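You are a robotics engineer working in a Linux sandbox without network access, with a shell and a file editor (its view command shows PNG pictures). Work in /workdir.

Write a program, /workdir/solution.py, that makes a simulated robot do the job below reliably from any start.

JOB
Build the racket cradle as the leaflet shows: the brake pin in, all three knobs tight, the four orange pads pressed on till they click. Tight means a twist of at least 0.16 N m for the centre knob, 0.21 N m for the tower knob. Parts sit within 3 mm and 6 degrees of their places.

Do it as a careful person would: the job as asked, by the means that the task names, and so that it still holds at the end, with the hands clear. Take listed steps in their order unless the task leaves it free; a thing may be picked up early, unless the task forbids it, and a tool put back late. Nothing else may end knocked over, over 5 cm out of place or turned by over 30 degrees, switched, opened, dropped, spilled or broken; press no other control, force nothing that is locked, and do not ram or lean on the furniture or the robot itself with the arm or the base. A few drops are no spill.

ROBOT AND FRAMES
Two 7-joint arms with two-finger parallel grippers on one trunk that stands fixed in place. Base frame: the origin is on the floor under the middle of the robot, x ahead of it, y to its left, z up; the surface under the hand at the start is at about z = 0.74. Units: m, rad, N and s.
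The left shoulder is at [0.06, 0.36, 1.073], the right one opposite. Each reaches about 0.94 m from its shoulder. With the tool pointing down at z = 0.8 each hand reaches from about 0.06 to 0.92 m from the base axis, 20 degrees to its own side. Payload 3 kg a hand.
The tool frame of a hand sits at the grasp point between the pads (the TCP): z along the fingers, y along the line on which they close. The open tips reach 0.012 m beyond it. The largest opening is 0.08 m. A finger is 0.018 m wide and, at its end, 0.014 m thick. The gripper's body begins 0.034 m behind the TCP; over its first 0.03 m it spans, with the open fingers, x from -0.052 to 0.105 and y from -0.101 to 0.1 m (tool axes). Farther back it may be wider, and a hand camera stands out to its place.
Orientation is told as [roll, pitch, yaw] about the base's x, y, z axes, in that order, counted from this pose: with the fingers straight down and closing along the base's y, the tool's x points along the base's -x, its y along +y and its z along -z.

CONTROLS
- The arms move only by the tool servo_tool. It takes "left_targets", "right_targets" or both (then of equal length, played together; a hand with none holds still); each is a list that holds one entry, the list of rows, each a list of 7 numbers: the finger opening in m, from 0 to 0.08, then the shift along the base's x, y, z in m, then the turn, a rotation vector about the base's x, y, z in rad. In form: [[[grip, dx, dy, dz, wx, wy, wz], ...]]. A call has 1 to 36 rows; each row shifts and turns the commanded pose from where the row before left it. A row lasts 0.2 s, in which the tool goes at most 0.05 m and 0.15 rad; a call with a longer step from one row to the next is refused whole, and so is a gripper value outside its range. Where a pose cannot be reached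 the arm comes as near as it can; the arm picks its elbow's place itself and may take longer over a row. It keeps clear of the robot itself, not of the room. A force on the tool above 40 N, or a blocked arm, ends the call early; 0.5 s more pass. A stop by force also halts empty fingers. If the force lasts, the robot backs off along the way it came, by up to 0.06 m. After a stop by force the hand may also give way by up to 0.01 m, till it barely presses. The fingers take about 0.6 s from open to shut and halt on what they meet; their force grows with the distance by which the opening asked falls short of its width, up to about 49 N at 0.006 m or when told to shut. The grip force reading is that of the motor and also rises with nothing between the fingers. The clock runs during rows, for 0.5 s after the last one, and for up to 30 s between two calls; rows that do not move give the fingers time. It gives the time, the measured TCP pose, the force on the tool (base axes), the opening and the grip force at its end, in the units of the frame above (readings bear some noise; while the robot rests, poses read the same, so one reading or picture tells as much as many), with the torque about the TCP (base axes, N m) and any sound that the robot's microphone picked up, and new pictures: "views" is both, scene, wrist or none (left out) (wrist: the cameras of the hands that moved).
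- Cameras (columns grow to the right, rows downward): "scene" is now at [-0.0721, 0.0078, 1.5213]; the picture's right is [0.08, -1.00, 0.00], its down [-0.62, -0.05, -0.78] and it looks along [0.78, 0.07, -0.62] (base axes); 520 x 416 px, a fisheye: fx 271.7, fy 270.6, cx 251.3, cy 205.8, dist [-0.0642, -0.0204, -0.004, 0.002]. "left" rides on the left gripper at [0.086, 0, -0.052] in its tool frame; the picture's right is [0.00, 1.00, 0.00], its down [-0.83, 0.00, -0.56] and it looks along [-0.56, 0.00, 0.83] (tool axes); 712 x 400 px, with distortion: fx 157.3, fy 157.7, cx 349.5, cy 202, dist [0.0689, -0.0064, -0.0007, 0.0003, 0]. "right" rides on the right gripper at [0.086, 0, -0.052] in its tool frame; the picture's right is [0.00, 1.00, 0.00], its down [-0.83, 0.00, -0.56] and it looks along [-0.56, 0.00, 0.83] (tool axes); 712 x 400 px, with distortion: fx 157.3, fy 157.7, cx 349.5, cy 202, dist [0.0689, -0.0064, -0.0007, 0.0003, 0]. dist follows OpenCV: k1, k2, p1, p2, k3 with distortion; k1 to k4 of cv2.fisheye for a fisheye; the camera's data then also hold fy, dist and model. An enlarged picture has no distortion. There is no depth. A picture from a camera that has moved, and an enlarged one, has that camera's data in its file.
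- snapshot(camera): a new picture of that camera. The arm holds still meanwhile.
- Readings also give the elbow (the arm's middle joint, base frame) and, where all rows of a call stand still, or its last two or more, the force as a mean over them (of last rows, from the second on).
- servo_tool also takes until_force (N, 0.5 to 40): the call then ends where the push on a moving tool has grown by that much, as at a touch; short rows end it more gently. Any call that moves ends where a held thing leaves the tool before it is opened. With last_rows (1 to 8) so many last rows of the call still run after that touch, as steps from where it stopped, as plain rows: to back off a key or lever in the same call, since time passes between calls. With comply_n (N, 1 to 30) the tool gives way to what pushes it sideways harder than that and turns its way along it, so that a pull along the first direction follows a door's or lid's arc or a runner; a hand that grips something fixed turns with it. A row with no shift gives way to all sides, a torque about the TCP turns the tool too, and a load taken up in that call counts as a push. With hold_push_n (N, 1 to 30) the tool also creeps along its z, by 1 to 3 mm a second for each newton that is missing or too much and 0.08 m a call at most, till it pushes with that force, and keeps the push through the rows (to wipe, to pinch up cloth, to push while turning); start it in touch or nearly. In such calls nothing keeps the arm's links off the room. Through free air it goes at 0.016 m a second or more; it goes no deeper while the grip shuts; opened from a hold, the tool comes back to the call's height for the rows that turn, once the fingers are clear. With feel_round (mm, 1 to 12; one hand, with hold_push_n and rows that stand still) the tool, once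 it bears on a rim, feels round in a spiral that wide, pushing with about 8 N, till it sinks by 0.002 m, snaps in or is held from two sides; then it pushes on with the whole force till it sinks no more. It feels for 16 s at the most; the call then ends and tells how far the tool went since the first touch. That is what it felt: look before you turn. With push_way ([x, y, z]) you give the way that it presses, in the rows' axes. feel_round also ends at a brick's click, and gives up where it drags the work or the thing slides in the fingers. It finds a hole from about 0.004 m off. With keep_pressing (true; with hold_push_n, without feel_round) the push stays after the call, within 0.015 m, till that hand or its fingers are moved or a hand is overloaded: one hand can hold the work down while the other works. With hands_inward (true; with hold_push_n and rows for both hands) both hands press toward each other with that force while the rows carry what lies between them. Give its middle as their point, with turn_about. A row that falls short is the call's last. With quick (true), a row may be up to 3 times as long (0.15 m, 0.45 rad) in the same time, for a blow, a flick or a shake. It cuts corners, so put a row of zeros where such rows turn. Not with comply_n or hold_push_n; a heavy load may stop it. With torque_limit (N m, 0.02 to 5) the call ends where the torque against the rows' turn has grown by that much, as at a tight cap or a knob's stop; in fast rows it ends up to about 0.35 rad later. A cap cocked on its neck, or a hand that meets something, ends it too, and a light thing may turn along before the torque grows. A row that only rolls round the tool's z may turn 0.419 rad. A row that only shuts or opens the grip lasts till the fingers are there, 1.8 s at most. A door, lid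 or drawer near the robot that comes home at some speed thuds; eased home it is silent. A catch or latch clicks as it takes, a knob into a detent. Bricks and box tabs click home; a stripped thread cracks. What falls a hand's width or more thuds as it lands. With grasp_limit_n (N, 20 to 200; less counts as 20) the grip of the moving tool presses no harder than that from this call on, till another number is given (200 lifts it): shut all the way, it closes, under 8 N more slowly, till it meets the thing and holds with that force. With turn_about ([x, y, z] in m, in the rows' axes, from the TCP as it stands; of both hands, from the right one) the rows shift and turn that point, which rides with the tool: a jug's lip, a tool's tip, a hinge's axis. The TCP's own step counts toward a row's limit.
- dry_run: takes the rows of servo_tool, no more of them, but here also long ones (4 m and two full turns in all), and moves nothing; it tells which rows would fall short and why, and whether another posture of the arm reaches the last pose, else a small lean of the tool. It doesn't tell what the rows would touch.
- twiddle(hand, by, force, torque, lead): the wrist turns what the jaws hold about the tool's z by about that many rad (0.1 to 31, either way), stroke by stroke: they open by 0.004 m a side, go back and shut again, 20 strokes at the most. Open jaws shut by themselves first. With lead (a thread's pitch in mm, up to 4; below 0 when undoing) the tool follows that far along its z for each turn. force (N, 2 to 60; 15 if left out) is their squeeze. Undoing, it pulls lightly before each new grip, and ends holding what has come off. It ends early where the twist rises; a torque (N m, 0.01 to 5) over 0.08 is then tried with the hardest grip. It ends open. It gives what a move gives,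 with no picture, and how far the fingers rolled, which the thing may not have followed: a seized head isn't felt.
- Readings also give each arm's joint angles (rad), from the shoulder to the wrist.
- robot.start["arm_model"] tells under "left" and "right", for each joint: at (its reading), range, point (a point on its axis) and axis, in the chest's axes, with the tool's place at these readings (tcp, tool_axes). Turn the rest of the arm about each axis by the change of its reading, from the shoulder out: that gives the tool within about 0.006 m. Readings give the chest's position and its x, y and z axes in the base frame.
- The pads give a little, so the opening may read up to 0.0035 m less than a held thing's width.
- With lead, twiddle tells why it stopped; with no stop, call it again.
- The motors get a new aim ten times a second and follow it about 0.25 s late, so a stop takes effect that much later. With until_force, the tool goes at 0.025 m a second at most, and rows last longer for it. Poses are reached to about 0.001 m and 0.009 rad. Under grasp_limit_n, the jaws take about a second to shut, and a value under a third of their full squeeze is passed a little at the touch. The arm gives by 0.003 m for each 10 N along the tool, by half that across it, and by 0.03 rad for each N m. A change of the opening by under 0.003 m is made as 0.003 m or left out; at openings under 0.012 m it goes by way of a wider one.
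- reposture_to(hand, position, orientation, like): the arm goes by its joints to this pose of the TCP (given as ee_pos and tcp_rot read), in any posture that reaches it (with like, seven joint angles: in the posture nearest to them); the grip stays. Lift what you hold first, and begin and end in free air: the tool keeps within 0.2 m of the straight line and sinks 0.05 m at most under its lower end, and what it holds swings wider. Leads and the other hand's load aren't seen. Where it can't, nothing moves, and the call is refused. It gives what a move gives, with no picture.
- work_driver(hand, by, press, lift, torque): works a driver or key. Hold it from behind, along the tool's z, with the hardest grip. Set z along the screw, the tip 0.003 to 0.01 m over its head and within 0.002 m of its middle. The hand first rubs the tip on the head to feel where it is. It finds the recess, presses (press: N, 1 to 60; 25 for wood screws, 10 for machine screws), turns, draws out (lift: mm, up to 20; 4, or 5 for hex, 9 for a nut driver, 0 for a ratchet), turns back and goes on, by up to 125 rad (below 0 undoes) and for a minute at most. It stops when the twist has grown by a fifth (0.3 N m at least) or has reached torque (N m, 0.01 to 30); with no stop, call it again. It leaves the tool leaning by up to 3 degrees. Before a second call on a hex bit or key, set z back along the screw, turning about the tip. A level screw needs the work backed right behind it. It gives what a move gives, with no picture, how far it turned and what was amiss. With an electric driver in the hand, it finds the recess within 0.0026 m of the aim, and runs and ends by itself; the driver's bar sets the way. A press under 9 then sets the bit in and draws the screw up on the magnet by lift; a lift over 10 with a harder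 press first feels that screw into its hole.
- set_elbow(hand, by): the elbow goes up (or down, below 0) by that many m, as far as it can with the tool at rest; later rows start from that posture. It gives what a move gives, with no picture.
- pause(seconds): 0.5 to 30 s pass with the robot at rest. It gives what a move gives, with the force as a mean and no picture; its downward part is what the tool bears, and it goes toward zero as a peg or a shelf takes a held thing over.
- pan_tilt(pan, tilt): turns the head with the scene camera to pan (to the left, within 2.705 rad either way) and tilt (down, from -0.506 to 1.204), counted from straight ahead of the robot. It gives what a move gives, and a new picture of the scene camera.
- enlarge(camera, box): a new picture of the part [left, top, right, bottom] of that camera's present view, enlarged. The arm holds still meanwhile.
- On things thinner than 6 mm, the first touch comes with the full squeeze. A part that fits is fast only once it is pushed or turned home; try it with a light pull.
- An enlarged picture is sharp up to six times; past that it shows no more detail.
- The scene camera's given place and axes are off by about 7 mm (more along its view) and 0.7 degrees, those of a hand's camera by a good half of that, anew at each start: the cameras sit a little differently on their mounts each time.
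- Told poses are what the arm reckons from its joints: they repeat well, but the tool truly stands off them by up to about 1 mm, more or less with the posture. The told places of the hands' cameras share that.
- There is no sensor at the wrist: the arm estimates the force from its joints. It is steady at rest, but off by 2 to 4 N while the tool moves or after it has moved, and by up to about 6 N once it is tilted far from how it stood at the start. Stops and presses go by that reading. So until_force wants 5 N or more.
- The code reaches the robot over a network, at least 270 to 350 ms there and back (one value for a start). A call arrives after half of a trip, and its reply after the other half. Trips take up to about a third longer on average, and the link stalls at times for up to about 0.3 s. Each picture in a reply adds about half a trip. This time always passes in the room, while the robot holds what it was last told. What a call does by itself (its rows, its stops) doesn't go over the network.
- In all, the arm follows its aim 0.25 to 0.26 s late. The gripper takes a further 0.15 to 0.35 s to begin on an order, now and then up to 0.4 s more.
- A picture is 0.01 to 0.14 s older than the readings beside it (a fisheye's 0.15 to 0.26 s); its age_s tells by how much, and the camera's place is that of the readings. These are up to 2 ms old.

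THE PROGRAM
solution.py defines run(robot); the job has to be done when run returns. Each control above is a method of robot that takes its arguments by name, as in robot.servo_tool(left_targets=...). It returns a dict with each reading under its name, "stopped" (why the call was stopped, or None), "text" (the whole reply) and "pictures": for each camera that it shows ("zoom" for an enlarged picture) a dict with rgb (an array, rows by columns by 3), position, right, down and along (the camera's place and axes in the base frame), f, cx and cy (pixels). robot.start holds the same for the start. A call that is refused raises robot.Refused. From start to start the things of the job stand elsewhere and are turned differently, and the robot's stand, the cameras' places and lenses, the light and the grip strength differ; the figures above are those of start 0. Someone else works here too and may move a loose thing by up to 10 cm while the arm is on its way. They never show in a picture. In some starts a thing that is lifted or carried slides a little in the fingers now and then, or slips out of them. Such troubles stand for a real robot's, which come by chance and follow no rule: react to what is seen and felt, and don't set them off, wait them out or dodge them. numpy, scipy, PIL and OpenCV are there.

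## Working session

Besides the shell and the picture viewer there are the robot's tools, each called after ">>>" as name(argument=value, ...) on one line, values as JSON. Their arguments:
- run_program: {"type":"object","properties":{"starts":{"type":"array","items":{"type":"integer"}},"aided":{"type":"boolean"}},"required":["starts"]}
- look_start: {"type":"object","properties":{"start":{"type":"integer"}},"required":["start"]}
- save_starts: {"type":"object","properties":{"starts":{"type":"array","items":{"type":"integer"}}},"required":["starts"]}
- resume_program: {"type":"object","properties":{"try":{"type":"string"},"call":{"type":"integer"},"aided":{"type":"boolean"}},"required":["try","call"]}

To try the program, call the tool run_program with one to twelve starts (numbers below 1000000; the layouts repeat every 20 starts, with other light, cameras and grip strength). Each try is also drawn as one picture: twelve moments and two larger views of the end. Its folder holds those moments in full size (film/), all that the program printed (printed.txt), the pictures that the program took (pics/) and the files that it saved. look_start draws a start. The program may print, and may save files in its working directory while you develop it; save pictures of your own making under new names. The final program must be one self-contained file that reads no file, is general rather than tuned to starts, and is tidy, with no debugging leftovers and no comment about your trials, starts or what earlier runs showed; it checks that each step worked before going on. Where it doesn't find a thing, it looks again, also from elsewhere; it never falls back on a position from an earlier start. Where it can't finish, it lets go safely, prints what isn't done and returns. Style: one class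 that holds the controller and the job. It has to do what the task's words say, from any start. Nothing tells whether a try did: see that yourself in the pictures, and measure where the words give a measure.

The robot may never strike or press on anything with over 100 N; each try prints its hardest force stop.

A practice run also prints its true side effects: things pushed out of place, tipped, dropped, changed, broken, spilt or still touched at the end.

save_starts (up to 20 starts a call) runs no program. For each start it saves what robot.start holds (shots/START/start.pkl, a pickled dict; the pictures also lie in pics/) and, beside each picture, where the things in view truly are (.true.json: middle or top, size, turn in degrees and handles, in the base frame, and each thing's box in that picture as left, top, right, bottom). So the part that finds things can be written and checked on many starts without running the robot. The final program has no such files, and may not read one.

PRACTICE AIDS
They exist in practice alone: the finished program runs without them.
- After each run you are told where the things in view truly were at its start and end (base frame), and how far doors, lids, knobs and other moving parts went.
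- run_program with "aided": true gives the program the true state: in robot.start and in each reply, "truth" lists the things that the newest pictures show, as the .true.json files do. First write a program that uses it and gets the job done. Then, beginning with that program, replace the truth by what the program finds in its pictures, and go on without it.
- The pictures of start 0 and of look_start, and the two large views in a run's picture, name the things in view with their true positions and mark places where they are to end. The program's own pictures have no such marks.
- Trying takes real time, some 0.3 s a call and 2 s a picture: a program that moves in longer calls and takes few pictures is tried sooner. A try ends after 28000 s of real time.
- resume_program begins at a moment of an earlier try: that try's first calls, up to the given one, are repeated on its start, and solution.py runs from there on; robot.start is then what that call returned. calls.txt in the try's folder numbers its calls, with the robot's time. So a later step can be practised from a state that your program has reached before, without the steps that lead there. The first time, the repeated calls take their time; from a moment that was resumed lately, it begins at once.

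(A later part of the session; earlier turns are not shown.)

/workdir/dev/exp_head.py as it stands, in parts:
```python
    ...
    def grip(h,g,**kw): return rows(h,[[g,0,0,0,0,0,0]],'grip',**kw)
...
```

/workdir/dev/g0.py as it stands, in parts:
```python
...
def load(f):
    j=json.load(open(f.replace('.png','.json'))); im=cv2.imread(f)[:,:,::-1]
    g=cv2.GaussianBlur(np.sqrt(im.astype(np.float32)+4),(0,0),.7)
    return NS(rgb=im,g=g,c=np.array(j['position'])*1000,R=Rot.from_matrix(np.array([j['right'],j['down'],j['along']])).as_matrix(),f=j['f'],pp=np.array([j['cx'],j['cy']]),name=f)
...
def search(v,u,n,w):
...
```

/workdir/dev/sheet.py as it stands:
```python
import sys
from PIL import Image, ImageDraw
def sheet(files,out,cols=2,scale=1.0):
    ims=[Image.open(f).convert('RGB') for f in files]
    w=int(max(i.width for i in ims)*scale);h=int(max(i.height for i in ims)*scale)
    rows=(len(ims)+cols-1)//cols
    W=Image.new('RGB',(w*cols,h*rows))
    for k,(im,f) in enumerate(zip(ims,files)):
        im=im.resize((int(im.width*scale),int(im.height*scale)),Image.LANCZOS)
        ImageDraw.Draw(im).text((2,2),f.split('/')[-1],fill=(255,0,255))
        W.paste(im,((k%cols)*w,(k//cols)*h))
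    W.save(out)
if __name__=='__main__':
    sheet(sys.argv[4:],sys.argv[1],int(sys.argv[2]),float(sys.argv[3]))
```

```bash
cd /workdir; ls runs; ls shots/0 shots/0/pics; ls start0 start0/pics; cat shots/0/pics/*scene.true.json | head -60; python3 -c "
import pickle
S=pickle.load(open('shots/0/start.pkl','rb'))
print(S.keys()); print(S['text'])
for k,v in S['pictures'].items(): print(k,{a:(b if a!='rgb' else b.shape) for a,b in v.items()})
print(S['arm_model'])
"
```

```text
002_start0
003_start0
004_start0
005_start0
006_start0
007_start0
008_start0
shots/0:
pics
start.pkl

shots/0/pics:
000_left.json
000_left.png
000_left.true.json
000_right.json
000_right.png
000_right.true.json
000_scene.json
000_scene.png
000_scene.true.json
start0:
pics

start0/pics:
000_left.json
000_left.png
000_right.json
000_right.png
000_scene.json
000_scene.png
{"time_s": 0.0, "things": [{"name": "cradle base", "centre": [0.436, 0.152, 0.78], "size": [0.2, 0.12, 0.079], "yaw": 160.0, "tilt": 0, "foot_top_z": [0.74, 0.819], "box": [193, 257, 251, 314]}, {"name": "thrust ring", "centre": [0.53, -0.251, 0.752], "size": [0.046, 0.044, 0.009], "yaw": -79.0, "tilt": 0, "foot_top_z": [0.748, 0.757], "box": [330, 262, 342, 275]}, {"name": "turntable bar", "centre": [0.664, 0.099, 0.79], "size": [0.36, 0.045, 0.1], "yaw": -96.0, "tilt": 0, "foot_top_z": [0.74, 0.84], "box": [200, 217, 291, 251]}, {"name": "brake pin", "centre": [0.364, -0.248, 0.757], "size": [0.018, 0.018, 0.057], "yaw": -17.0, "tilt": 91, "foot_top_z": [0.748, 0.767], "box": [332, 301, 349, 311]}, {"name": "tower block", "centre": [0.382, -0.336, 0.773], "size": [0.046, 0.032, 0.05], "yaw": 118.0, "tilt": 0, "foot_top_z": [0.748, 0.798], "box": [354, 287, 375, 308]}, {"name": "shoulder arm", "centre": [0.57, 0.423, 0.776], "size":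 [0.09, 0.198, 0.056], "yaw": 2.0, "tilt": 0, "foot_top_z": [0.748, 0.804], "box": [136, 240, 184, 261]}, {"name": "head support", "centre": [0.353, 0.478, 0.775], "size": [0.069, 0.026, 0.054], "yaw": 69.0, "tilt": 0, "foot_top_z": [0.748, 0.802], "box": [124, 285, 142, 299]}, {"name": "tower block", "centre": [0.468, -0.322, 0.773], "size": [0.046, 0.032, 0.05], "yaw": 57.0, "tilt": 0, "foot_top_z": [0.748, 0.798], "box": [348, 268, 367, 288]}, {"name": "shoulder arm", "centre": [0.455, 0.419, 0.776], "size": [0.09, 0.198, 0.056], "yaw": 2.0, "tilt": 0, "foot_top_z": [0.748, 0.804], "box": [126, 260, 177, 286]}, {"name": "head support", "centre": [0.36, 0.365, 0.775], "size": [0.069, 0.026, 0.054], "yaw": -88.0, "tilt": 0, "foot_top_z": [0.748, 0.802], "box": [147, 285, 171, 300]}, {"name": "centre knob", "centre": [0.602, -0.19, 0.757], "size": [0.038, 0.038, 0.018], "yaw": 90.0, "tilt": 0, "foot_top_z": [0.748, 0.766], "box": [314, 247, 323, 257]}, {"name": "tower knob", "centre": [0.455, -0.205, 0.757], "size": [0.032, 0.032, 0.018], "yaw": 90.0, "tilt": 0, "foot_top_z": [0.748, 0.766], "box": [321, 278, 331, 289]}, {"name": "shoulder pad", "centre": [0.482, -0.12, 0.752], "size": [0.024, 0.024, 0.027], "yaw": -9.0, "tilt": 90, "foot_top_z": [0.737, 0.766]}, {"name": "shoulder pad", "centre": [0.531, -0.182, 0.761], "size": [0.024, 0.024, 0.027], "yaw": -109.0, "tilt": 0, "foot_top_z": [0.748, 0.775], "box": [315, 262, 322, 272]}, {"name": "tower knob", "centre": [0.357, -0.187, 0.757], "size": [0.032, 0.032, 0.018], "yaw": 65.0, "tilt": 0, "foot_top_z": [0.748, 0.766], "box": [318, 302, 329, 313]}, {"name": "shoulder pad", "centre": [0.538, -0.33, 0.761], "size": [0.024, 0.024, 0.027], "yaw": 127.0, "tilt": 0, "foot_top_z": [0.748, 0.775], "box": [352, 260, 360, 269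]}]}dict_keys(['stopped', 'text', 'clock', 'left_ee_pos', 'left_tcp_rot', 'left_force', 'left_torque', 'left_gripper_width', 'left_grip_force', 'left_joint angles', 'left_elbow', 'right_ee_pos', 'right_tcp_rot', 'right_force', 'right_torque', 'right_gripper_width', 'right_grip_force', 'right_joint angles', 'right_elbow', 'chest position', 'chest axes', 'head pan, tilt', 'pictures', 'arm_model'])
clock: 0.0
left_ee_pos: [0.4959, 0.3503, 1.0454]
left_tcp_rot: [0.0, 0.0, -0.001]
left_force: [0.0, 0.0, 0.0]
left_torque: [0.0, 0.0, 0.0]
left_gripper_width: 0.0801
left_grip_force: 0.0
left_joint angles: [0.021, -0.305, 0.002, 2.471, 0.0, 0.976, 0.021]
left_elbow: [0.043, 0.36, 1.3991]
right_ee_pos: [0.6544, -0.1626, 1.0024]
right_tcp_rot: [0.0, 0.0, 0.002]
right_force: [0.0, 0.0, 0.0]
right_torque: [0.0, 0.0, 0.0]
right_gripper_width: 0.0801
right_grip_force: 0.0
right_joint angles: [0.237, 0.3, 0.091, 1.85, -0.031, 0.993, 0.34]
right_elbow: [0.2259, -0.312, 1.3501]
chest position: [0.0, -0.0001, 1.0729]
chest axes: [[1.0, 0.0, 0.0], [0.0, 1.0, 0.0], [0.0, 0.0, 1.0]]
head pan, tilt: [0.086, 0.674]
scene {'position': array([-0.0721,  0.0078,  1.5213]), 'right': array([ 0.0846, -0.9964,  0.    ]), 'down': array([-0.6218, -0.0528, -0.7814]), 'along': array([ 0.7786,  0.0661, -0.6241]), 'f': 271.7, 'cx': 251.3, 'cy': 205.8, 'fy': 270.6, 'dist': array([-0.0642, -0.0204, -0.004 ,  0.002 ]), 'model': 'fisheye', 'age_s': 0.188, 'rgb': (416, 520, 3)}
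right {'position': array([ 0.5681, -0.1627,  1.0547]), 'right': array([-9.0e-04,  1.0e+00, -1.7e-03]), 'down': array([0.8266, 0.0016, 0.5628]), 'along': array([ 0.5628, -0.0009, -0.8266]), 'f': 157.3, 'cx': 349.5, 'cy': 202.0, 'fy': 157.7, 'dist': array([ 0.0689, -0.0064, -0.0007,  0.0003,  0.    ]), 'model': 'radial', 'age_s': 0.119, 'rgb': (400, 712, 3)}
left {'position': array([0.4102, 0.3497, 1.0971]), 'right': array([ 1.6e-03,  1.0e+00, -5.0e-04]), 'down': array([ 0.826 , -0.001 ,  0.5637]), 'along': array([ 0.5637, -0.0013, -0.826 ]), 'f': 157.3, 'cx': 349.5, 'cy': 202.0, 'fy': 157.7, 'dist': array([ 0.0689, -0.0064, -0.0007,  0.0003,  0.    ]), 'model': 'radial', 'age_s': 0.114, 'rgb': (400, 712, 3)}
{'left': {'at': [0.02147, -0.30613, 0.00122, 2.47139, -0.00017, 0.97599, 0.02164], 'range': [[-2.86234, 2.86234], [-1.72788, 1.72788], [-2.86234, 2.86234], [0.10472, 3.03687], [-2.86234, 2.86234], [-0.57596, 3.12414], [-3.64774, 2.07694]], 'point': [[0.06, 0.36, 0.0], [0.06, 0.36, 0.0], [-0.0352, 0.362, 0.3013], [0.0434, 0.3603, 0.3262], [0.4077, 0.3521, 0.1795], [0.4077, 0.3521, 0.1795], [0.4957, 0.3502, 0.0725]], 'axis': [[0.0, 0.0, -1.0], [0.0214, 0.9998, 0.0], [0.3014, -0.0064, -0.9535], [0.0225, 0.9997, 0.0003], [-0.8283, 0.0184, 0.56], [0.0226, 0.9997, 0.0005], [-0.0003, -0.0004, 1.0]], 'slides': [False, False, False, False, False, False, False], 'tcp': [0.4957, 0.3502, -0.0275], 'tool_axes': [[-1.0, 0.001, -0.0003], [0.001, 1.0, 0.0004], [0.0003, 0.0004, -1.0]]}, 'right': {'at': [0.23789, 0.30107, 0.09006, 1.84987, -0.03194, 0.99309, 0.33999], 'range': [[-2.86234, 2.86234], [-1.72788, 1.72788], [-2.86234, 2.86234], [0.10472, 3.03687], [-2.86234, 2.86234], [-0.57596, 3.12414], [-3.64774, 2.07694]], 'point': [[0.06, -0.36, 0.0], [0.06, -0.36, 0.0], [0.1511, -0.3379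, 0.3018], [0.2256, -0.3122, 0.2774], [0.5719, -0.192, 0.1364], [0.5719, -0.192, 0.1364], [0.6547, -0.1626, 0.0294]], 'axis': [[0.0, 0.0, 1.0], [-0.2357, 0.9718, 0.0], [0.2882, 0.0699, 0.955], [-0.3182, 0.9477, 0.0266], [0.7889, 0.2802, -0.5469], [-0.3348, 0.9423, -0.0001], [-0.0009, -0.0004, -1.0]], 'slides': [False, False, False, False, False, False, False], 'tcp': [0.6546, -0.1626, -0.0706], 'tool_axes': [[-1.0, -0.0015, 0.0009], [-0.0015, 1.0, -0.0004], [-0.0009, -0.0004, -1.0]]}}
```

View /workdir/start0/pics/000_scene.png

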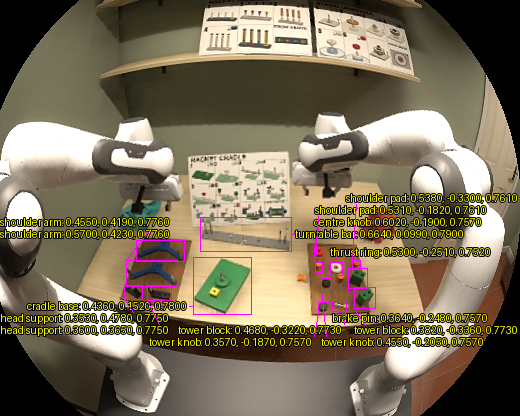

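```bash
cd /workdir; for r in runs/*; do echo $r; ls $r/pics | grep png | tr '\n' ' '; echo; done; cat runs/002_start0/calls.txt | head -50
```

```text
runs/002_start0
000_left.png 000_right.png 000_scene.png 001_zoom.png 002_zoom.png 003_zoom.png 004_zoom.png 005_zoom.png 006_zoom.png 007_zoom.png 008_zoom.png 
runs/003_start0
000_left.png 000_right.png 000_scene.png 003_zoom.png 006_zoom.png 008_zoom.png 011_zoom.png 014_zoom.png 017_zoom.png 019_zoom.png 022_zoom.png 024_zoom.png 027_zoom.png 029_zoom.png 034_zoom.png 037_zoom.png 039_zoom.png 042_zoom.png 044_zoom.png 047_zoom.png 049_zoom.png 051_zoom.png 054_zoom.png 056_zoom.png 059_zoom.png 062_zoom.png 065_zoom.png 067_zoom.png 070_zoom.png 
runs/004_start0
000_left.png 000_right.png 000_scene.png 006_zoom.png 007_zoom.png 010_zoom.png 011_zoom.png 013_zoom.png 014_zoom.png 017_zoom.png 018_zoom.png 020_zoom.png 023_zoom.png 026_zoom.png 028_zoom.png 030_zoom.png 031_zoom.png 033_zoom.png 034_zoom.png 037_zoom.png 038_zoom.png 041_zoom.png 042_zoom.png 047_zoom.png 050_zoom.png 054_zoom.png 059_zoom.png 063_zoom.png 066_zoom.png 068_zoom.png 
runs/005_start0
000_left.png 000_right.png 000_scene.png 003_zoom.png 004_zoom.png 007_zoom.png 008_zoom.png 010_zoom.png 011_zoom.png 015_zoom.png 016_zoom.png 019_zoom.png 020_zoom.png 021_zoom.png 024_zoom.png 025_zoom.png 026_zoom.png 028_zoom.png 029_zoom.png 030_zoom.png 036_zoom.png 039_zoom.png 041_zoom.png 044_zoom.png 048_zoom.png 050_zoom.png 053_zoom.png 057_zoom.png 059_zoom.png 062_zoom.png 066_zoom.png 068_zoom.png 071_zoom.png 075_zoom.png 077_zoom.png 080_zoom.png 084_zoom.png 086_zoom.png 089_zoom.png 093_zoom.png 095_zoom.png 098_zoom.png 100_zoom.png 104_zoom.png 108_zoom.png 111_zoom.png 
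runs/006_start0
000_left.png 000_right.png 000_scene.png 024_zoom.png 028_zoom.png 034_zoom.png 039_scene.png 049_zoom.png 056_zoom.png 062_zoom.png 064_scene.png 076_zoom.png 080_zoom.png 081_scene.png 
runs/007_start0
083_scene.png 086_scene.png 088_scene.png 093_scene.png 095_scene.png 098_scene.png 101_scene.png 102_zoom.png 
runs/008_start0
108_scene.png 111_scene.png 114_scene.png 117_scene.png 120_scene.png 123_scene.png 126_scene.png 
1 0.2 s enlarge
2 0.6 s enlarge
3 1.1 s enlarge
4 1.5 s enlarge
5 2.0 s enlarge
6 2.4 s enlarge
7 2.9 s enlarge
8 3.3 s enlarge
```

```bash
cd /workdir; python3 dev/sheet.py /tmp/a.png 3 1.0 runs/002_start0/pics/00[1-6]_zoom.png; python3 dev/sheet.py /tmp/b.png 3 0.75 runs/004_start0/pics/0{06,07,10,11,13,14,17,18,20,23,26,28}_zoom.png; cat runs/002_start0/pics/001_zoom.json
```

```text
{"position": [-0.0721, 0.0078, 1.5213], "right": [0.0846, -0.9964, 0.0], "down": [-0.6218, -0.0528, -0.7814], "along": [0.7786, 0.0661, -0.6241], "f": 1236.9, "cx": 315.0, "cy": 359.6, "age_s": 0.167}
```

View /tmp/a.png

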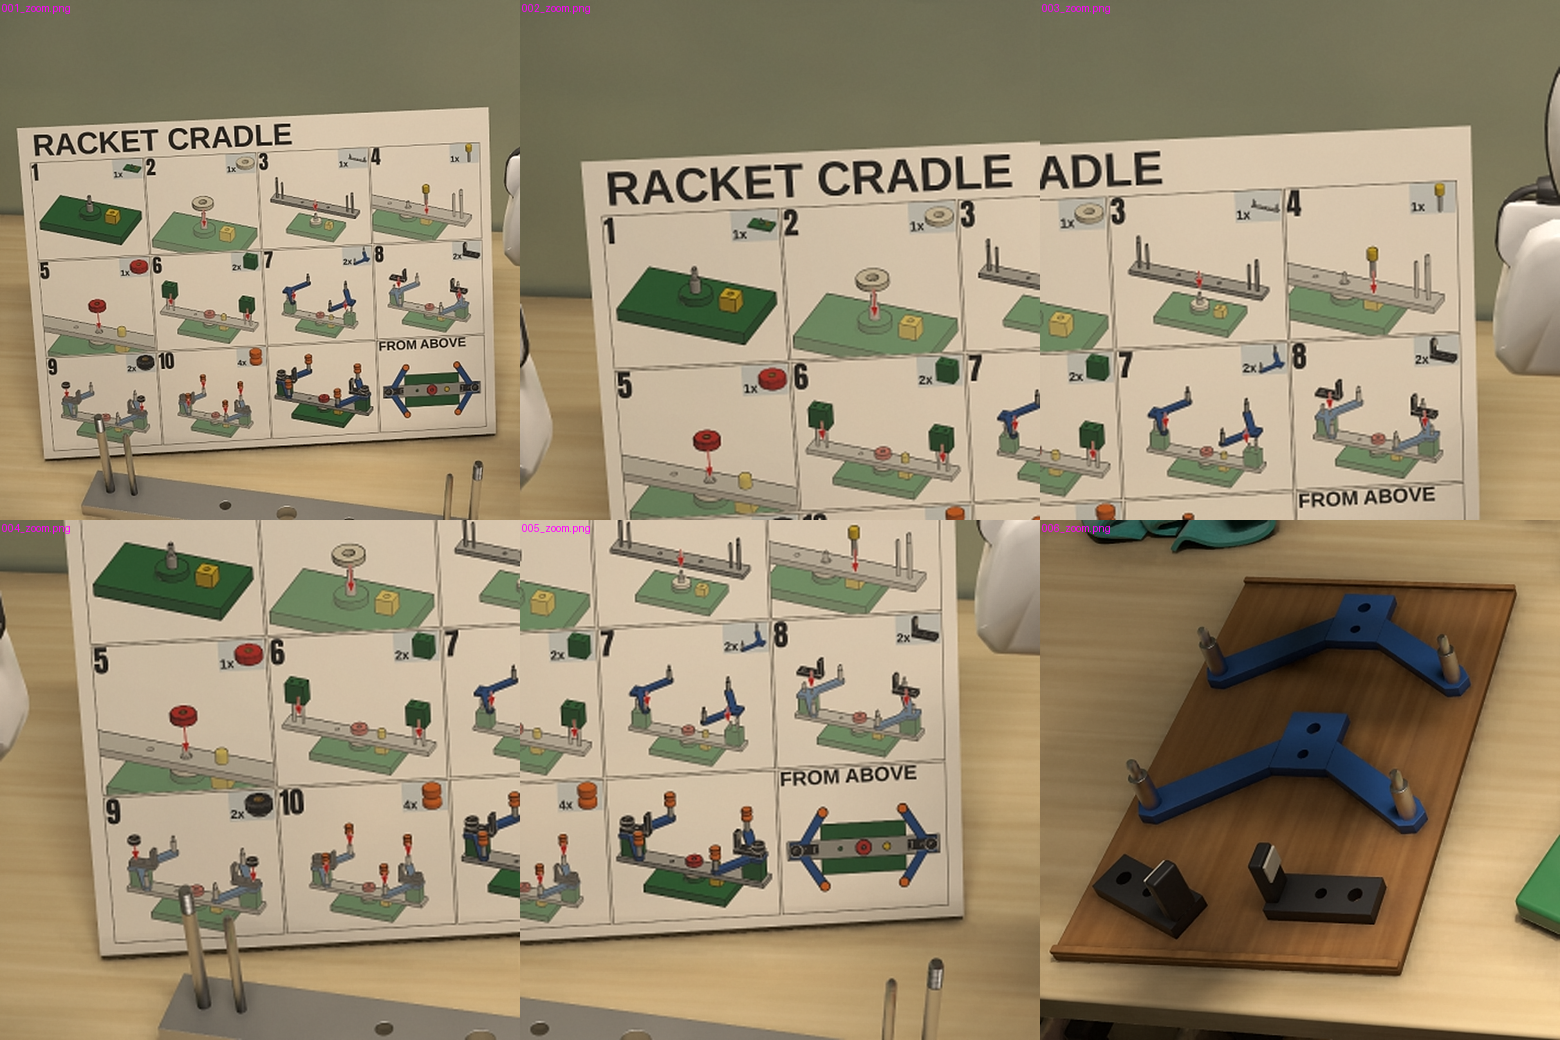

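View /tmp/b.png

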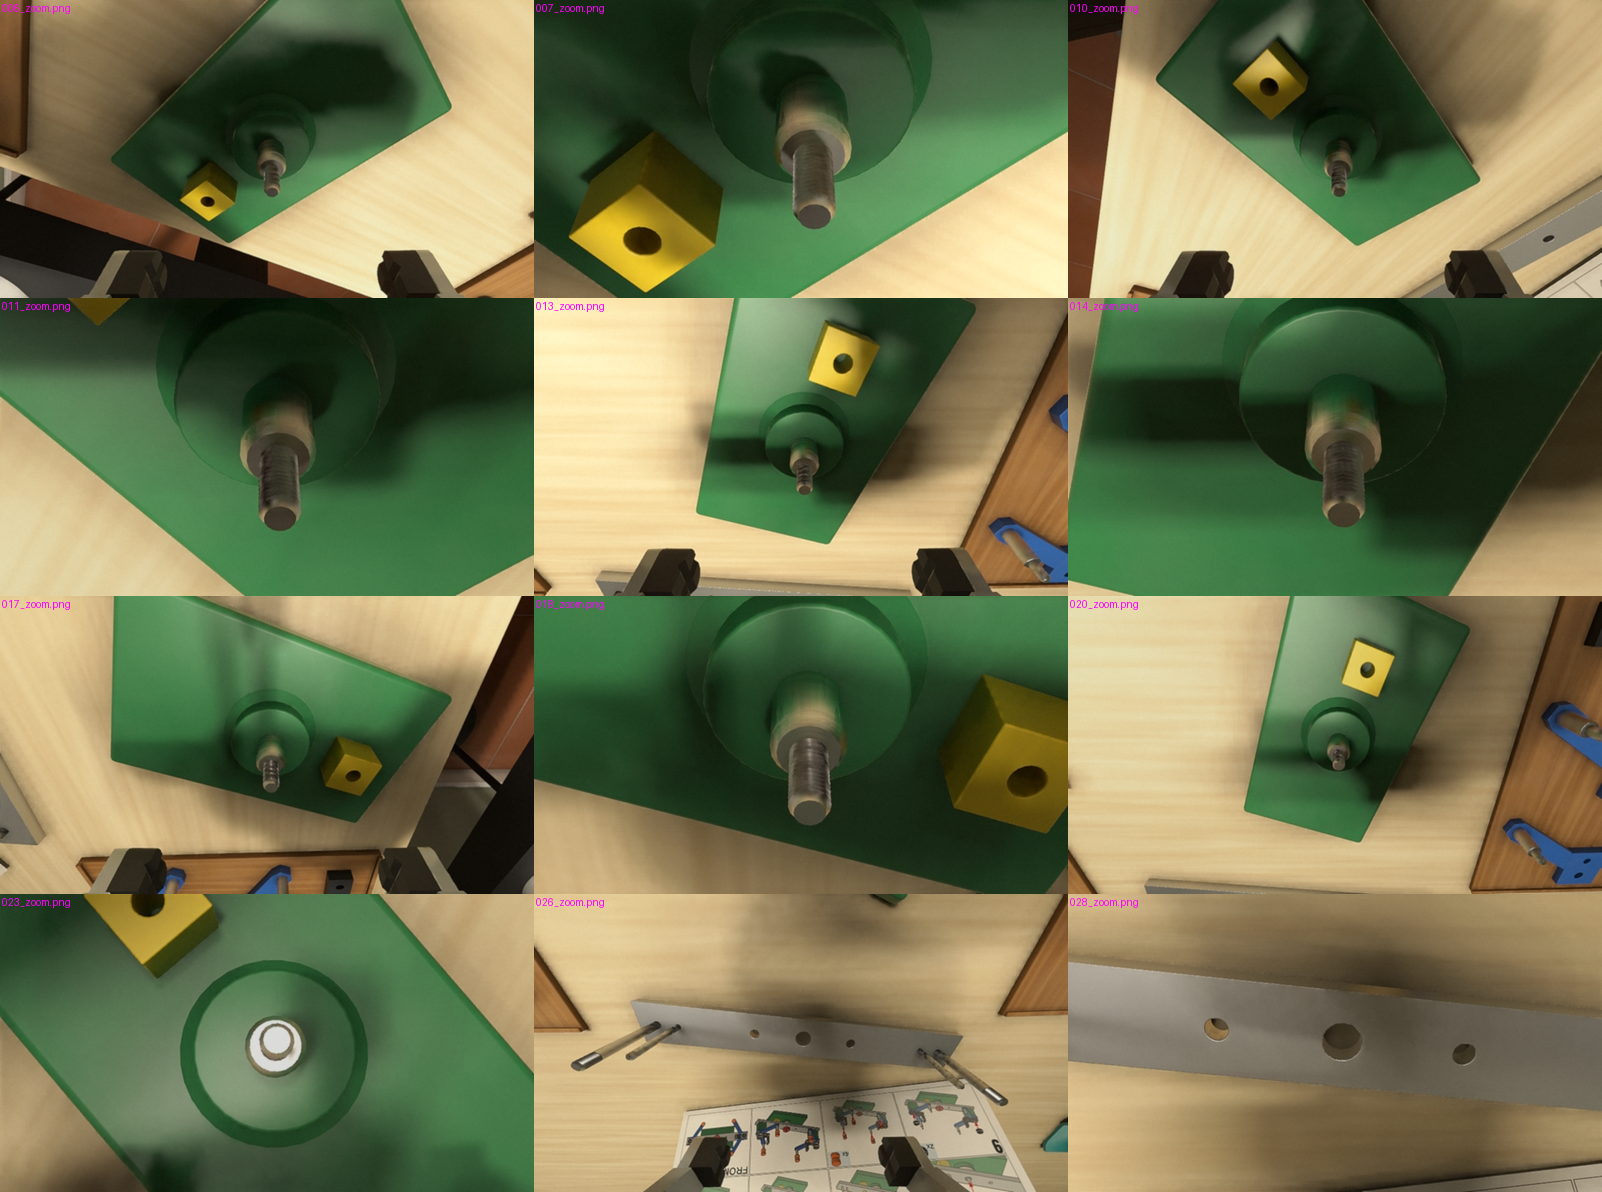

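```bash
cd /workdir; cat > dev/truth.py <<'E'
import json,glob,numpy as np
def truth(s):
    T={}
    for c in ('scene','left','right'):
        for t in json.load(open(f'/workdir/shots/{s%20}/pics/000_{c}.true.json'))['things']:
            T[(t['name'],tuple(t['centre']))]=t
    return list(T.values())
E
python3 - <<'E'
import sys,pickle,numpy as np
sys.path.insert(0,'dev')
from truth import truth
for s in range(20):
    S=pickle.load(open(f'shots/{s}/start.pkl','rb')); T=truth(s)
    C=np.array([t['centre'] for t in T])*1000
    g=lambda n:[t for t in T if t['name']==n]
    f=lambda t:'(%d,%d,%d)'%(t['centre'][0]*1000,t['centre'][1]*1000,t['yaw'])
    R=np.array([t['centre'] for t in T if t['name'] not in('cradle base','turntable bar','shoulder arm','head support')])*1000
    L=np.array([t['centre'] for t in T if t['name'] in('shoulder arm','head support')])*1000
    print(s,len(T),'L',(np.array(S['left_ee_pos'])*1000).astype(int),round(S['left_tcp_rot'][2],1),'R',(np.array(S['right_ee_pos'])*1000).astype(int),round(S['right_tcp_rot'][2],1),'base',*map(f,g('cradle base')),'bar',*map(f,g('turntable bar')),'Rx %d..%d y %d..%d'%(R[:,0].min(),R[:,0].max(),R[:,1].min(),R[:,1].max()),'Lx %d..%d y %d..%d'%(L[:,0].min(),L[:,0].max(),L[:,1].min(),L[:,1].max()))
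E
python3 dev/sheet.py /tmp/a.png 4 0.8 shots/{1,3,4,6,8,10,11,13,14,16,18,19}/pics/000_scene.png
```

```text
0 16 L [ 495  350 1045] -0.0 R [ 654 -162 1002] 0.0 base (436,152,160) bar (664,99,-96) Rx 357..602 y -336..-120 Lx 353..570 y 365..478
1 16 L [ 577  297 1029] 0.0 R [ 592 -180 1103] 0.0 base (577,127,130) bar (775,134,-103) Rx 521..759 y -309..-111 Lx 541..754 y 413..518
2 16 L [ 479  291 1014] 0.0 R [ 529 -140 1013] 0.0 base (550,130,169) bar (722,91,93) Rx 459..697 y -355..-151 Lx 467..684 y 376..480
3 16 L [ 518  384 1094] 0.0 R [ 614 -116 1089] 0.0 base (668,174,-93) bar (807,130,-92) Rx 517..761 y -305..-118 Lx 487..738 y 400..569
4 16 L [ 515  350 1046] 0.0 R [ 568 -106 1020] 0.0 base (441,172,-149) bar (656,99,-79) Rx 383..602 y -329..-135 Lx 357..570 y 398..503
5 16 L [ 423  310 1014] 0.0 R [ 513 -134 1075] 0.0 base (426,144,128) bar (639,140,-96) Rx 364..602 y -305..-115 Lx 393..610 y 391..568
6 16 L [ 482  470 1081] 0.0 R [ 593    3 1099] 0.0 base (481,207,-108) bar (690,131,78) Rx 408..641 y -290..-101 Lx 375..646 y 478..582
7 16 L [ 606  317 1005] 0.0 R [ 614 -228 1059] 0.0 base (565,22,-68) bar (768,94,70) Rx 462..770 y -349..-120 Lx 507..721 y 395..500
8 16 L [ 577  251 1056] 0.0 R [ 534 -210 1070] 0.0 base (462,7,15) bar (634,57,-86) Rx 383..602 y -356..-153 Lx 368..582 y 409..525
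9 16 L [ 576  329 1048] 0.0 R [ 584 -219 1110] 0.0 base (518,30,-90) bar (728,119,-80) Rx 483..702 y -302..-127 Lx 488..711 y 426..554
10 16 L [ 465  286 1022] 0.0 R [ 526 -100 1072] 0.0 base (431,84,-117) bar (627,117,-78) Rx 380..602 y -299..-86 Lx 369..586 y 365..515
11 16 L [ 452  247 1051] 0.0 R [ 520 -130 1109] 0.0 base (597,182,-44) bar (810,108,-80) Rx 473..752 y -299..-140 Lx 491..727 y 398..611
12 16 L [ 456  270 1003] -0.0 R [ 613 -202 1075] 0.0 base (623,70,26) bar (811,107,-80) Rx 533..752 y -300..-86 Lx 514..732 y 417..567
13 16 L [ 585  363 1027] 0.0 R [ 539 -198 1078] 0.0 base (707,61,-108) bar (899,112,-93) Rx 603..852 y -289..-130 Lx 657..873 y 411..515
14 16 L [ 416  323 1049] 0.0 R [ 511 -109 1070] 0.0 base (614,221,-28) bar (838,155,-84) Rx 606..802 y -254..-72 Lx 579..792 y 481..580
15 16 L [ 464  378 1082] 0.0 R [ 651 -139 1044] 0.0 base (525,220,-98) bar (722,176,-108) Rx 464..702 y -281..-51 Lx 456..685 y 485..574
16 16 L [ 540  424 1064] 0.0 R [ 609 -117 1065] 0.0 base (646,141,-61) bar (817,171,-91) Rx 505..752 y -219..-36 Lx 523..736 y 483..588
17 16 L [ 649  177 1001] 0.0 R [ 546 -357 1056] 0.0 base (414,1,114) bar (595,-103,-94) Rx 295..552 y -508..-286 Lx 343..537 y 195..344
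18 16 L [ 495  330 1080] 0.0 R [ 498 -166 1032] 0.0 base (568,168,19) bar (772,118,85) Rx 532..752 y -308..-101 Lx 536..749 y 390..512
19 16 L [ 399  350 1069] 0.0 R [ 553  -37 1090] 0.0 base (551,199,95) bar (717,163,-82) Rx 408..652 y -235..-77 Lx 427..634 y 461..616
```

View /tmp/a.png

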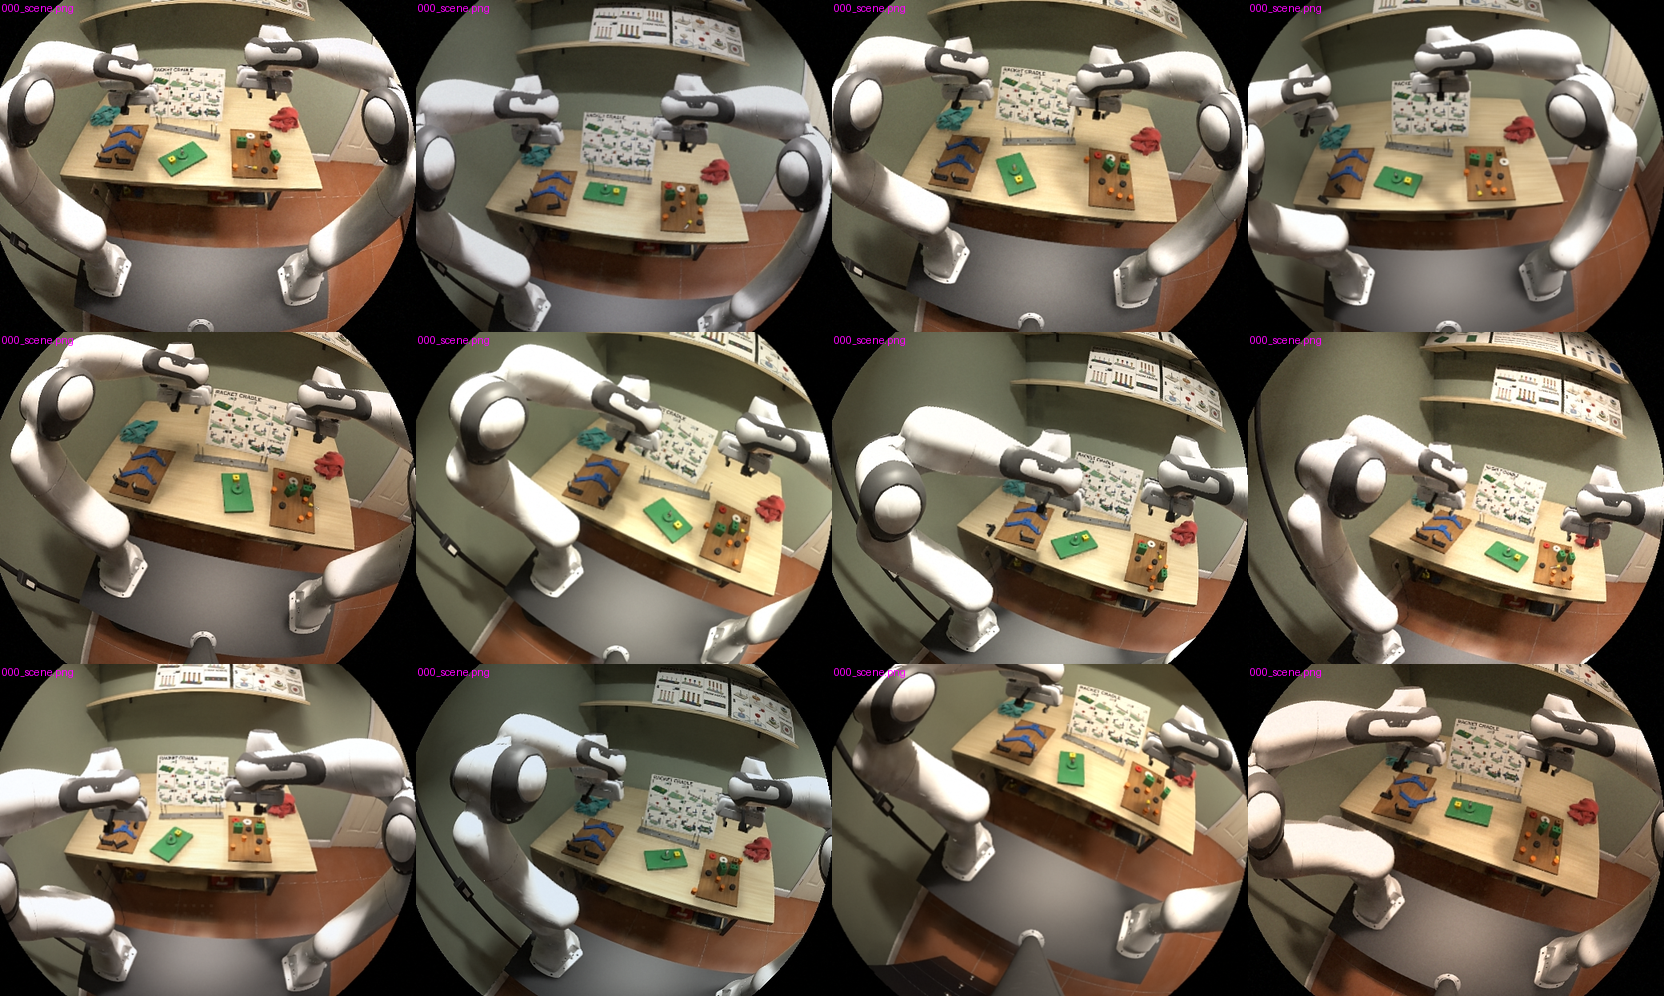

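```bash
cd /workdir; python3 - <<'E'
import pickle,numpy as np,cv2
def rect(s,z):
    p=pickle.load(open(f'shots/{s}/start.pkl','rb'))['pictures']['scene']
    X,Y=np.meshgrid(np.linspace(1.5,-.1,400),np.linspace(1.2,-1.0,550),indexing='ij')
    P=np.stack([X,Y,X*0+z],-1).reshape(-1,3)-p['position']; C=P@np.array([p['right'],p['down'],p['along']]).T
    r=np.hypot(C[:,0],C[:,1]); th=np.arctan2(r,C[:,2]); k=p['dist']; td=th*(1+k[0]*th**2+k[1]*th**4+k[2]*th**6+k[3]*th**8)
    u=(C[:,:2]/r[:,None]*td[:,None]*[p['f'],p['fy']]+[p['cx'],p['cy']]).reshape(400,550,2).astype(np.float32)
    im=cv2.remap(p['rgb'][:,:,::-1].copy(),u[...,0],u[...,1],cv2.INTER_LINEAR)
    for y in np.arange(-1,1.21,.2): 
        c=int((1.2-y)/.004); cv2.line(im,(c,385),(c,399),(0,255,255)); cv2.putText(im,'%.1f'%y,(c-10,380),0,.35,(0,255,255))
    for x in np.arange(0,1.5,.2):
        c=int((1.5-x)/.004); cv2.line(im,(0,c),(12,c),(0,255,255)); cv2.putText(im,'%.1f'%x,(14,c),0,.35,(0,255,255))
    return im
cv2.imwrite('/tmp/a.png',np.vstack([np.hstack([rect(s,z) for s in (17,8,13)]) for z in (.74,0)]))
E
```

```text
(no output)
```

View /tmp/a.png

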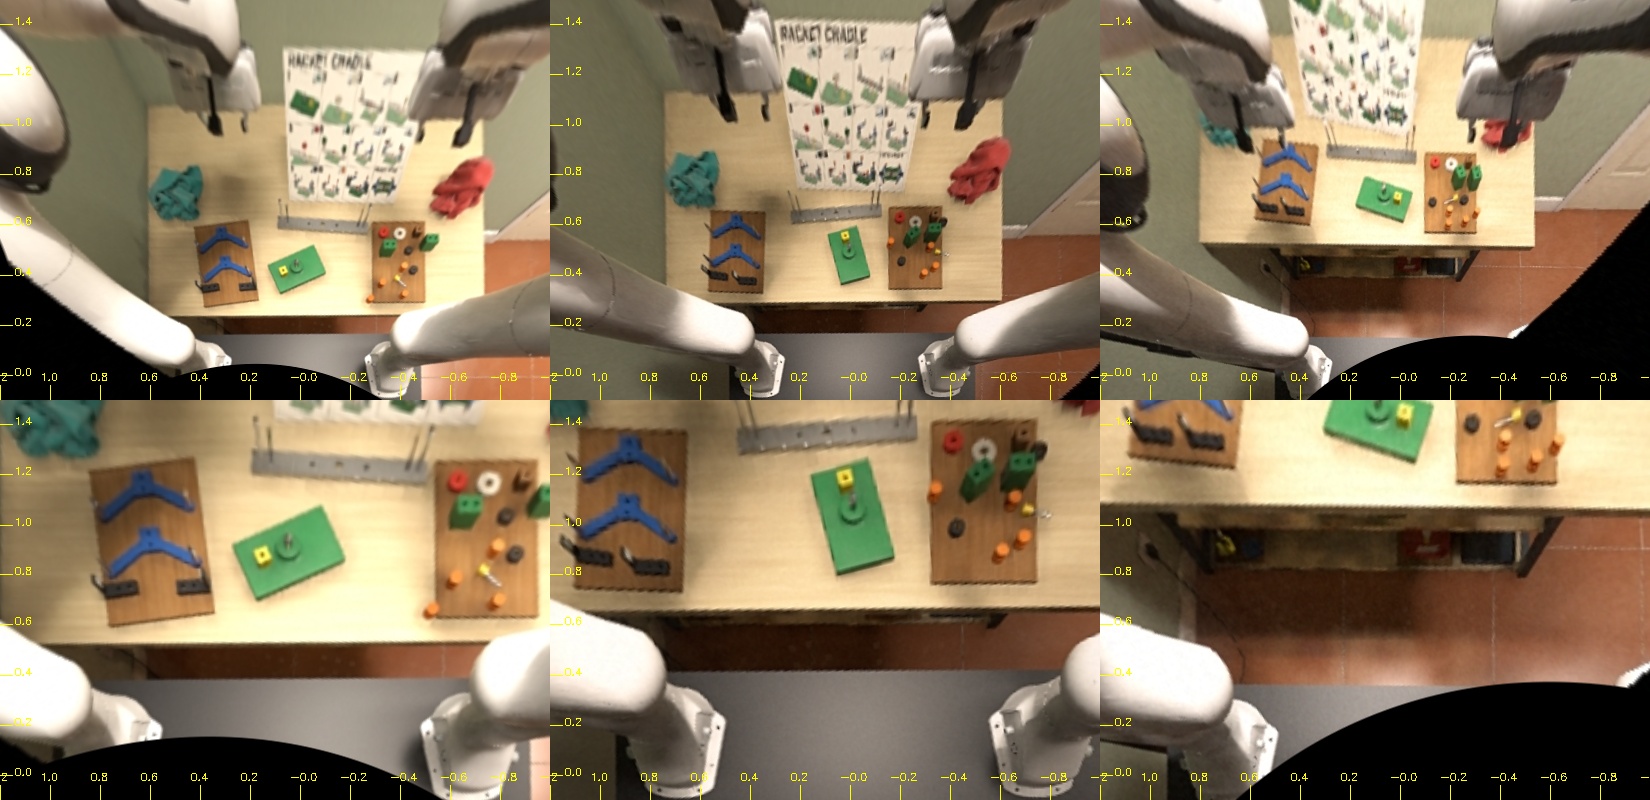

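```bash
cd /workdir; df -h . | tail -1
mkdir -p src; cat > dev/mo.py <<'E'
"""light motion layer for experiments (mm, 4x4 poses)"""
import numpy as np, cv2, json
from types import SimpleNamespace as Record
from scipy.spatial.transform import Rotation
DOWN=np.diag([-1.,1,-1])
def rot(x,y=None,z=None): return cv2.Rodrigues(np.array(x if y is None else (x,y,z),float))[0]
def rotvec(R): return Rotation.from_matrix(R).as_rotvec()
def frame(p=(0,0,0),R=np.eye(3)):
    T=np.eye(4); T[:3,:3]=R; T[:3,3]=p; return T
def apply(T,P): return np.asarray(P,float)@T[:3,:3].T+T[:3,3]
def shifted(T,d): return frame(T[:3,3]+d,T[:3,:3])
def Y(a,tilt=0): return rot(0,0,np.radians(a))@DOWN@rot(0,np.radians(tilt),0)
def chain(m,s):
    C=np.array(s['chest axes']).T; c=np.array(s['chest position'])
    ax=np.array(m['axis'])@C.T; ax/=np.linalg.norm(ax,axis=1)[:,None]
    K=np.cross(np.eye(3),ax[:,None])
    return Record(at=np.array(m['at']),lim=np.array(m['range']),pt=(np.array(m['point'])@C.T+c)*1e3,ax=ax,K=K,K2=K@K,
        tool=frame((C@m['tcp']+c)*1e3,Rotation.from_matrix(C@np.array(m['tool_axes']).T).as_matrix()))
def fk(a,q):
    d=(q-a.at)[:,None,None]; E=np.eye(3)+np.sin(d)*a.K+(1-np.cos(d))*a.K2
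    R=np.eye(3); t=np.zeros(3); P=np.zeros((7,3)); A=np.zeros((7,3))
    for i in range(7):
        P[i]=R@a.pt[i]+t; A[i]=R@a.ax[i]; R=R@E[i]; t=P[i]-R@a.pt[i]
    return frame(t,R)@a.tool,P,A
def ik(a,T,q,it=8):
    for _ in range(it):
        B,P,A=fk(a,q); D=T[:3,:3]@B[:3,:3].T; e=np.r_[(T[:3,3]-B[:3,3])/1e3,(D-D.T)[[2,0,1],[1,2,0]]/2]
        if np.abs(e).max()<3e-4: return q if q[3]>.6 and (q>a.lim[:,0]+.05).all() and (q<a.lim[:,1]-.05).all() else None
        J=np.c_[np.cross(A,B[:3,3]-P)/1e3,A]; dq=J@np.linalg.solve(J.T@J+1e-4*np.eye(6),e)
        q=q+dq/max(1,np.abs(dq).max()/.4)
def between(A,B,step=48,wind=0):
    c=np.cross(A[:3,2],B[:3,2]); s=np.linalg.norm(c); sw=c/max(s,1e-9)*np.arctan2(s,A[:3,2]@B[:3,2])
    D=A[:3,:3].T@rot(-sw)@B[:3,:3]; tw=np.arctan2(D[1,0],D[0,0]); tw-=wind*np.sign(tw)*2*np.pi
    d=B[:3,3]-A[:3,3]; n=max(1,int(np.ceil(max(np.linalg.norm(d)/step,np.hypot(tw,np.linalg.norm(sw))/.145))))
    return [frame(A[:3,3]+t*d,rot(t*sw)@A[:3,:3]@rot(0,0,t*tw)) for t in np.arange(1,n+1)/n]
class Bot:
    def __init__(s,robot,S0=None):
        s.robot=robot; s.st=dict(robot.start); S0=S0 or robot.start
        s.arm={h:chain(S0['arm_model'][h],S0) for h in('left','right')}
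        s.cmd={h:s.pose(h) for h in s.arm}; s.grip={h:80 for h in s.arm}; s.n=0; s.log=[]; s.verbose=False
    def call(s,name,**kw):
        r=getattr(s.robot,name)(**kw); s.st.update(r); s.n+=1; return r
    def pose(s,h): return frame(np.array(s.st[h+'_ee_pos'])*1e3,Rotation.from_euler('xyz',s.st[h+'_tcp_rot']).as_matrix()@DOWN)
    def q(s,h): return np.array(s.st[h+'_joint angles'])
    def route(s,h,goals,step=48):
        T=s.cmd[h]; q=s.q(h); out=[]
        for G in goals:
            for wind in (0,1):
                L=between(T,G,step,wind); k=q
                for P in L:
                    k=ik(s.arm[h],P,k)
                    if k is None: break
                else: break
            else: return None
            out+=L+[G]; T=G; q=k
        return out[:-1]
    def play(s,h,L,grip=None,tag='',**kw):
        if grip is not None: s.grip[h]=grip
        for i in range(0,len(L),36):
            rows=[]
            for P in L[i:i+36]:
                T=s.cmd[h]; rows.append([s.grip[h]/1e3,*map(float,(P[:3,3]-T[:3,3])/1e3),*map(float,rotvec(P[:3,:3]@T[:3,:3].T))]); s.cmd[h]=P
            r=s.call('servo_tool',**{h+'_targets':[rows]},**kw)
            if r['stopped'] or np.abs(s.pose(h)-s.cmd[h]).max()>2.5 or 'hold_push_n' in kw: s.cmd[h]=s.pose(h); break
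        if s.verbose or tag: s.say(tag,r,h)
        return r
    def say(s,tag,r,h):
        ex=[l for l in r['text'].split('\n') if not l.startswith(('left','right','clock','chest','head'))]
        print(s.n,tag,r.get('clock'),r.get(h+'_ee_pos'),r.get(h+'_tcp_rot'),'F',r.get(h+'_force'),'T',r.get(h+'_torque'),'w',r.get(h+'_gripper_width'),[e[:260] for e in ex])
    def go(s,h,*goals,step=48,**kw):
        L=s.route(h,goals,step)
        return None if L is None else s.play(h,L,**kw)
    def jaws(s,h,g,**kw): return s.play(h,[s.cmd[h]],g,**kw)
    def zoom(s,h,box,tag=''):
        r=s.call('enlarge',camera=h,box=[int(round(v)) for v in box]); s.log.append(dict(n=s.n,tag=tag,hand=h,tool=s.pose(h).tolist(),width=s.st[h+'_gripper_width'],box=[int(round(v)) for v in box])); return r
    def zoomat(s,h,P,z,tag=''):
        T=s.pose(h); v=np.array([[0,1,0],[-.826,0,-.5635],[-.5635,0,.826]])@(apply(np.linalg.inv(T),P)-[86,0,-52])
        x=v[:2]/v[2]; r2=min(x@x,5); u=x*(1+.0689*r2-.0064*r2*r2)*157.5+[349.5,202]; hw=np.array([356,200])/z
        u=np.clip(u,hw,[712,400]-hw); return s.zoom(h,[*(u-hw),*(u+hw)],tag)
    def save(s): json.dump(s.log,open('log.json','w'))
E
cat > solution.py <<'E'
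import sys,os,time,re
sys.path.insert(0,'/workdir/dev')
from mo import *
from truth import truth
def run(robot):
    t0=time.time(); seed=int(re.search(r'start(\d+)',os.getcwd()).group(1)); T=truth(seed); rng=np.random.default_rng(seed); b=Bot(robot)
    def station(h,p,tag):
        b.go(h,shifted(b.cmd[h],[0,0,max(0,1090-b.cmd[h][2,3])]),frame(p,Y(0)))
        b.zoom(h,[0,0,712,400],tag+' wide'); b.zoom(h,[172,50,528,250],tag+' mid')
    station('right',(460,-300,1100),'survey')
    station('left',(460,380,1100),'survey')
    station('left',(540,80,1100),'survey')
    def look(h,t,dz=110,zs=(2,5),span=150):
        P=np.array(t['centre'])*1e3; P[2]=min(P[2],760)
        for a in [*rng.uniform(-span,span,8),-180,-150,150]:
            R=Y(a); G=frame(P-R@[60,0,dz],R); z=max(b.cmd[h][2,3],G[2,3])
            if b.go(h,shifted(b.cmd[h],[0,0,z-b.cmd[h][2,3]]),shifted(G,[0,0,z-G[2,3]]),G) is not None:
                for k in zs: b.zoomat(h,P,k,t['name'])
                return
    def of(n,k=1): return sorted([t for t in T if t['name']==n],key=lambda t:-t['tilt']+rng.random())[:k]
    look('left',of('turntable bar')[0],170,(1.6,3),25)
    look('left',of('cradle base')[0],140,(2,))
    look('left',of('shoulder arm')[0],120,(2,),100)
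    look('left',of('head support')[0],110,(2,4))
    b.go('left',shifted(b.cmd['left'],[0,0,100]),frame((330,430,1120),Y(0)))
    for n in ('brake pin','shoulder pad','tower knob','tower block','thrust ring','centre knob'):
        look('right',of(n)[0],110,(2,5) if n in('brake pin','tower knob','thrust ring') else (4,),90)
    b.save(); print('real',t0,time.time(),'clock',b.st['clock'])
E
```

```text
/dev/vda        252G  1.5G   80G   2% /
```

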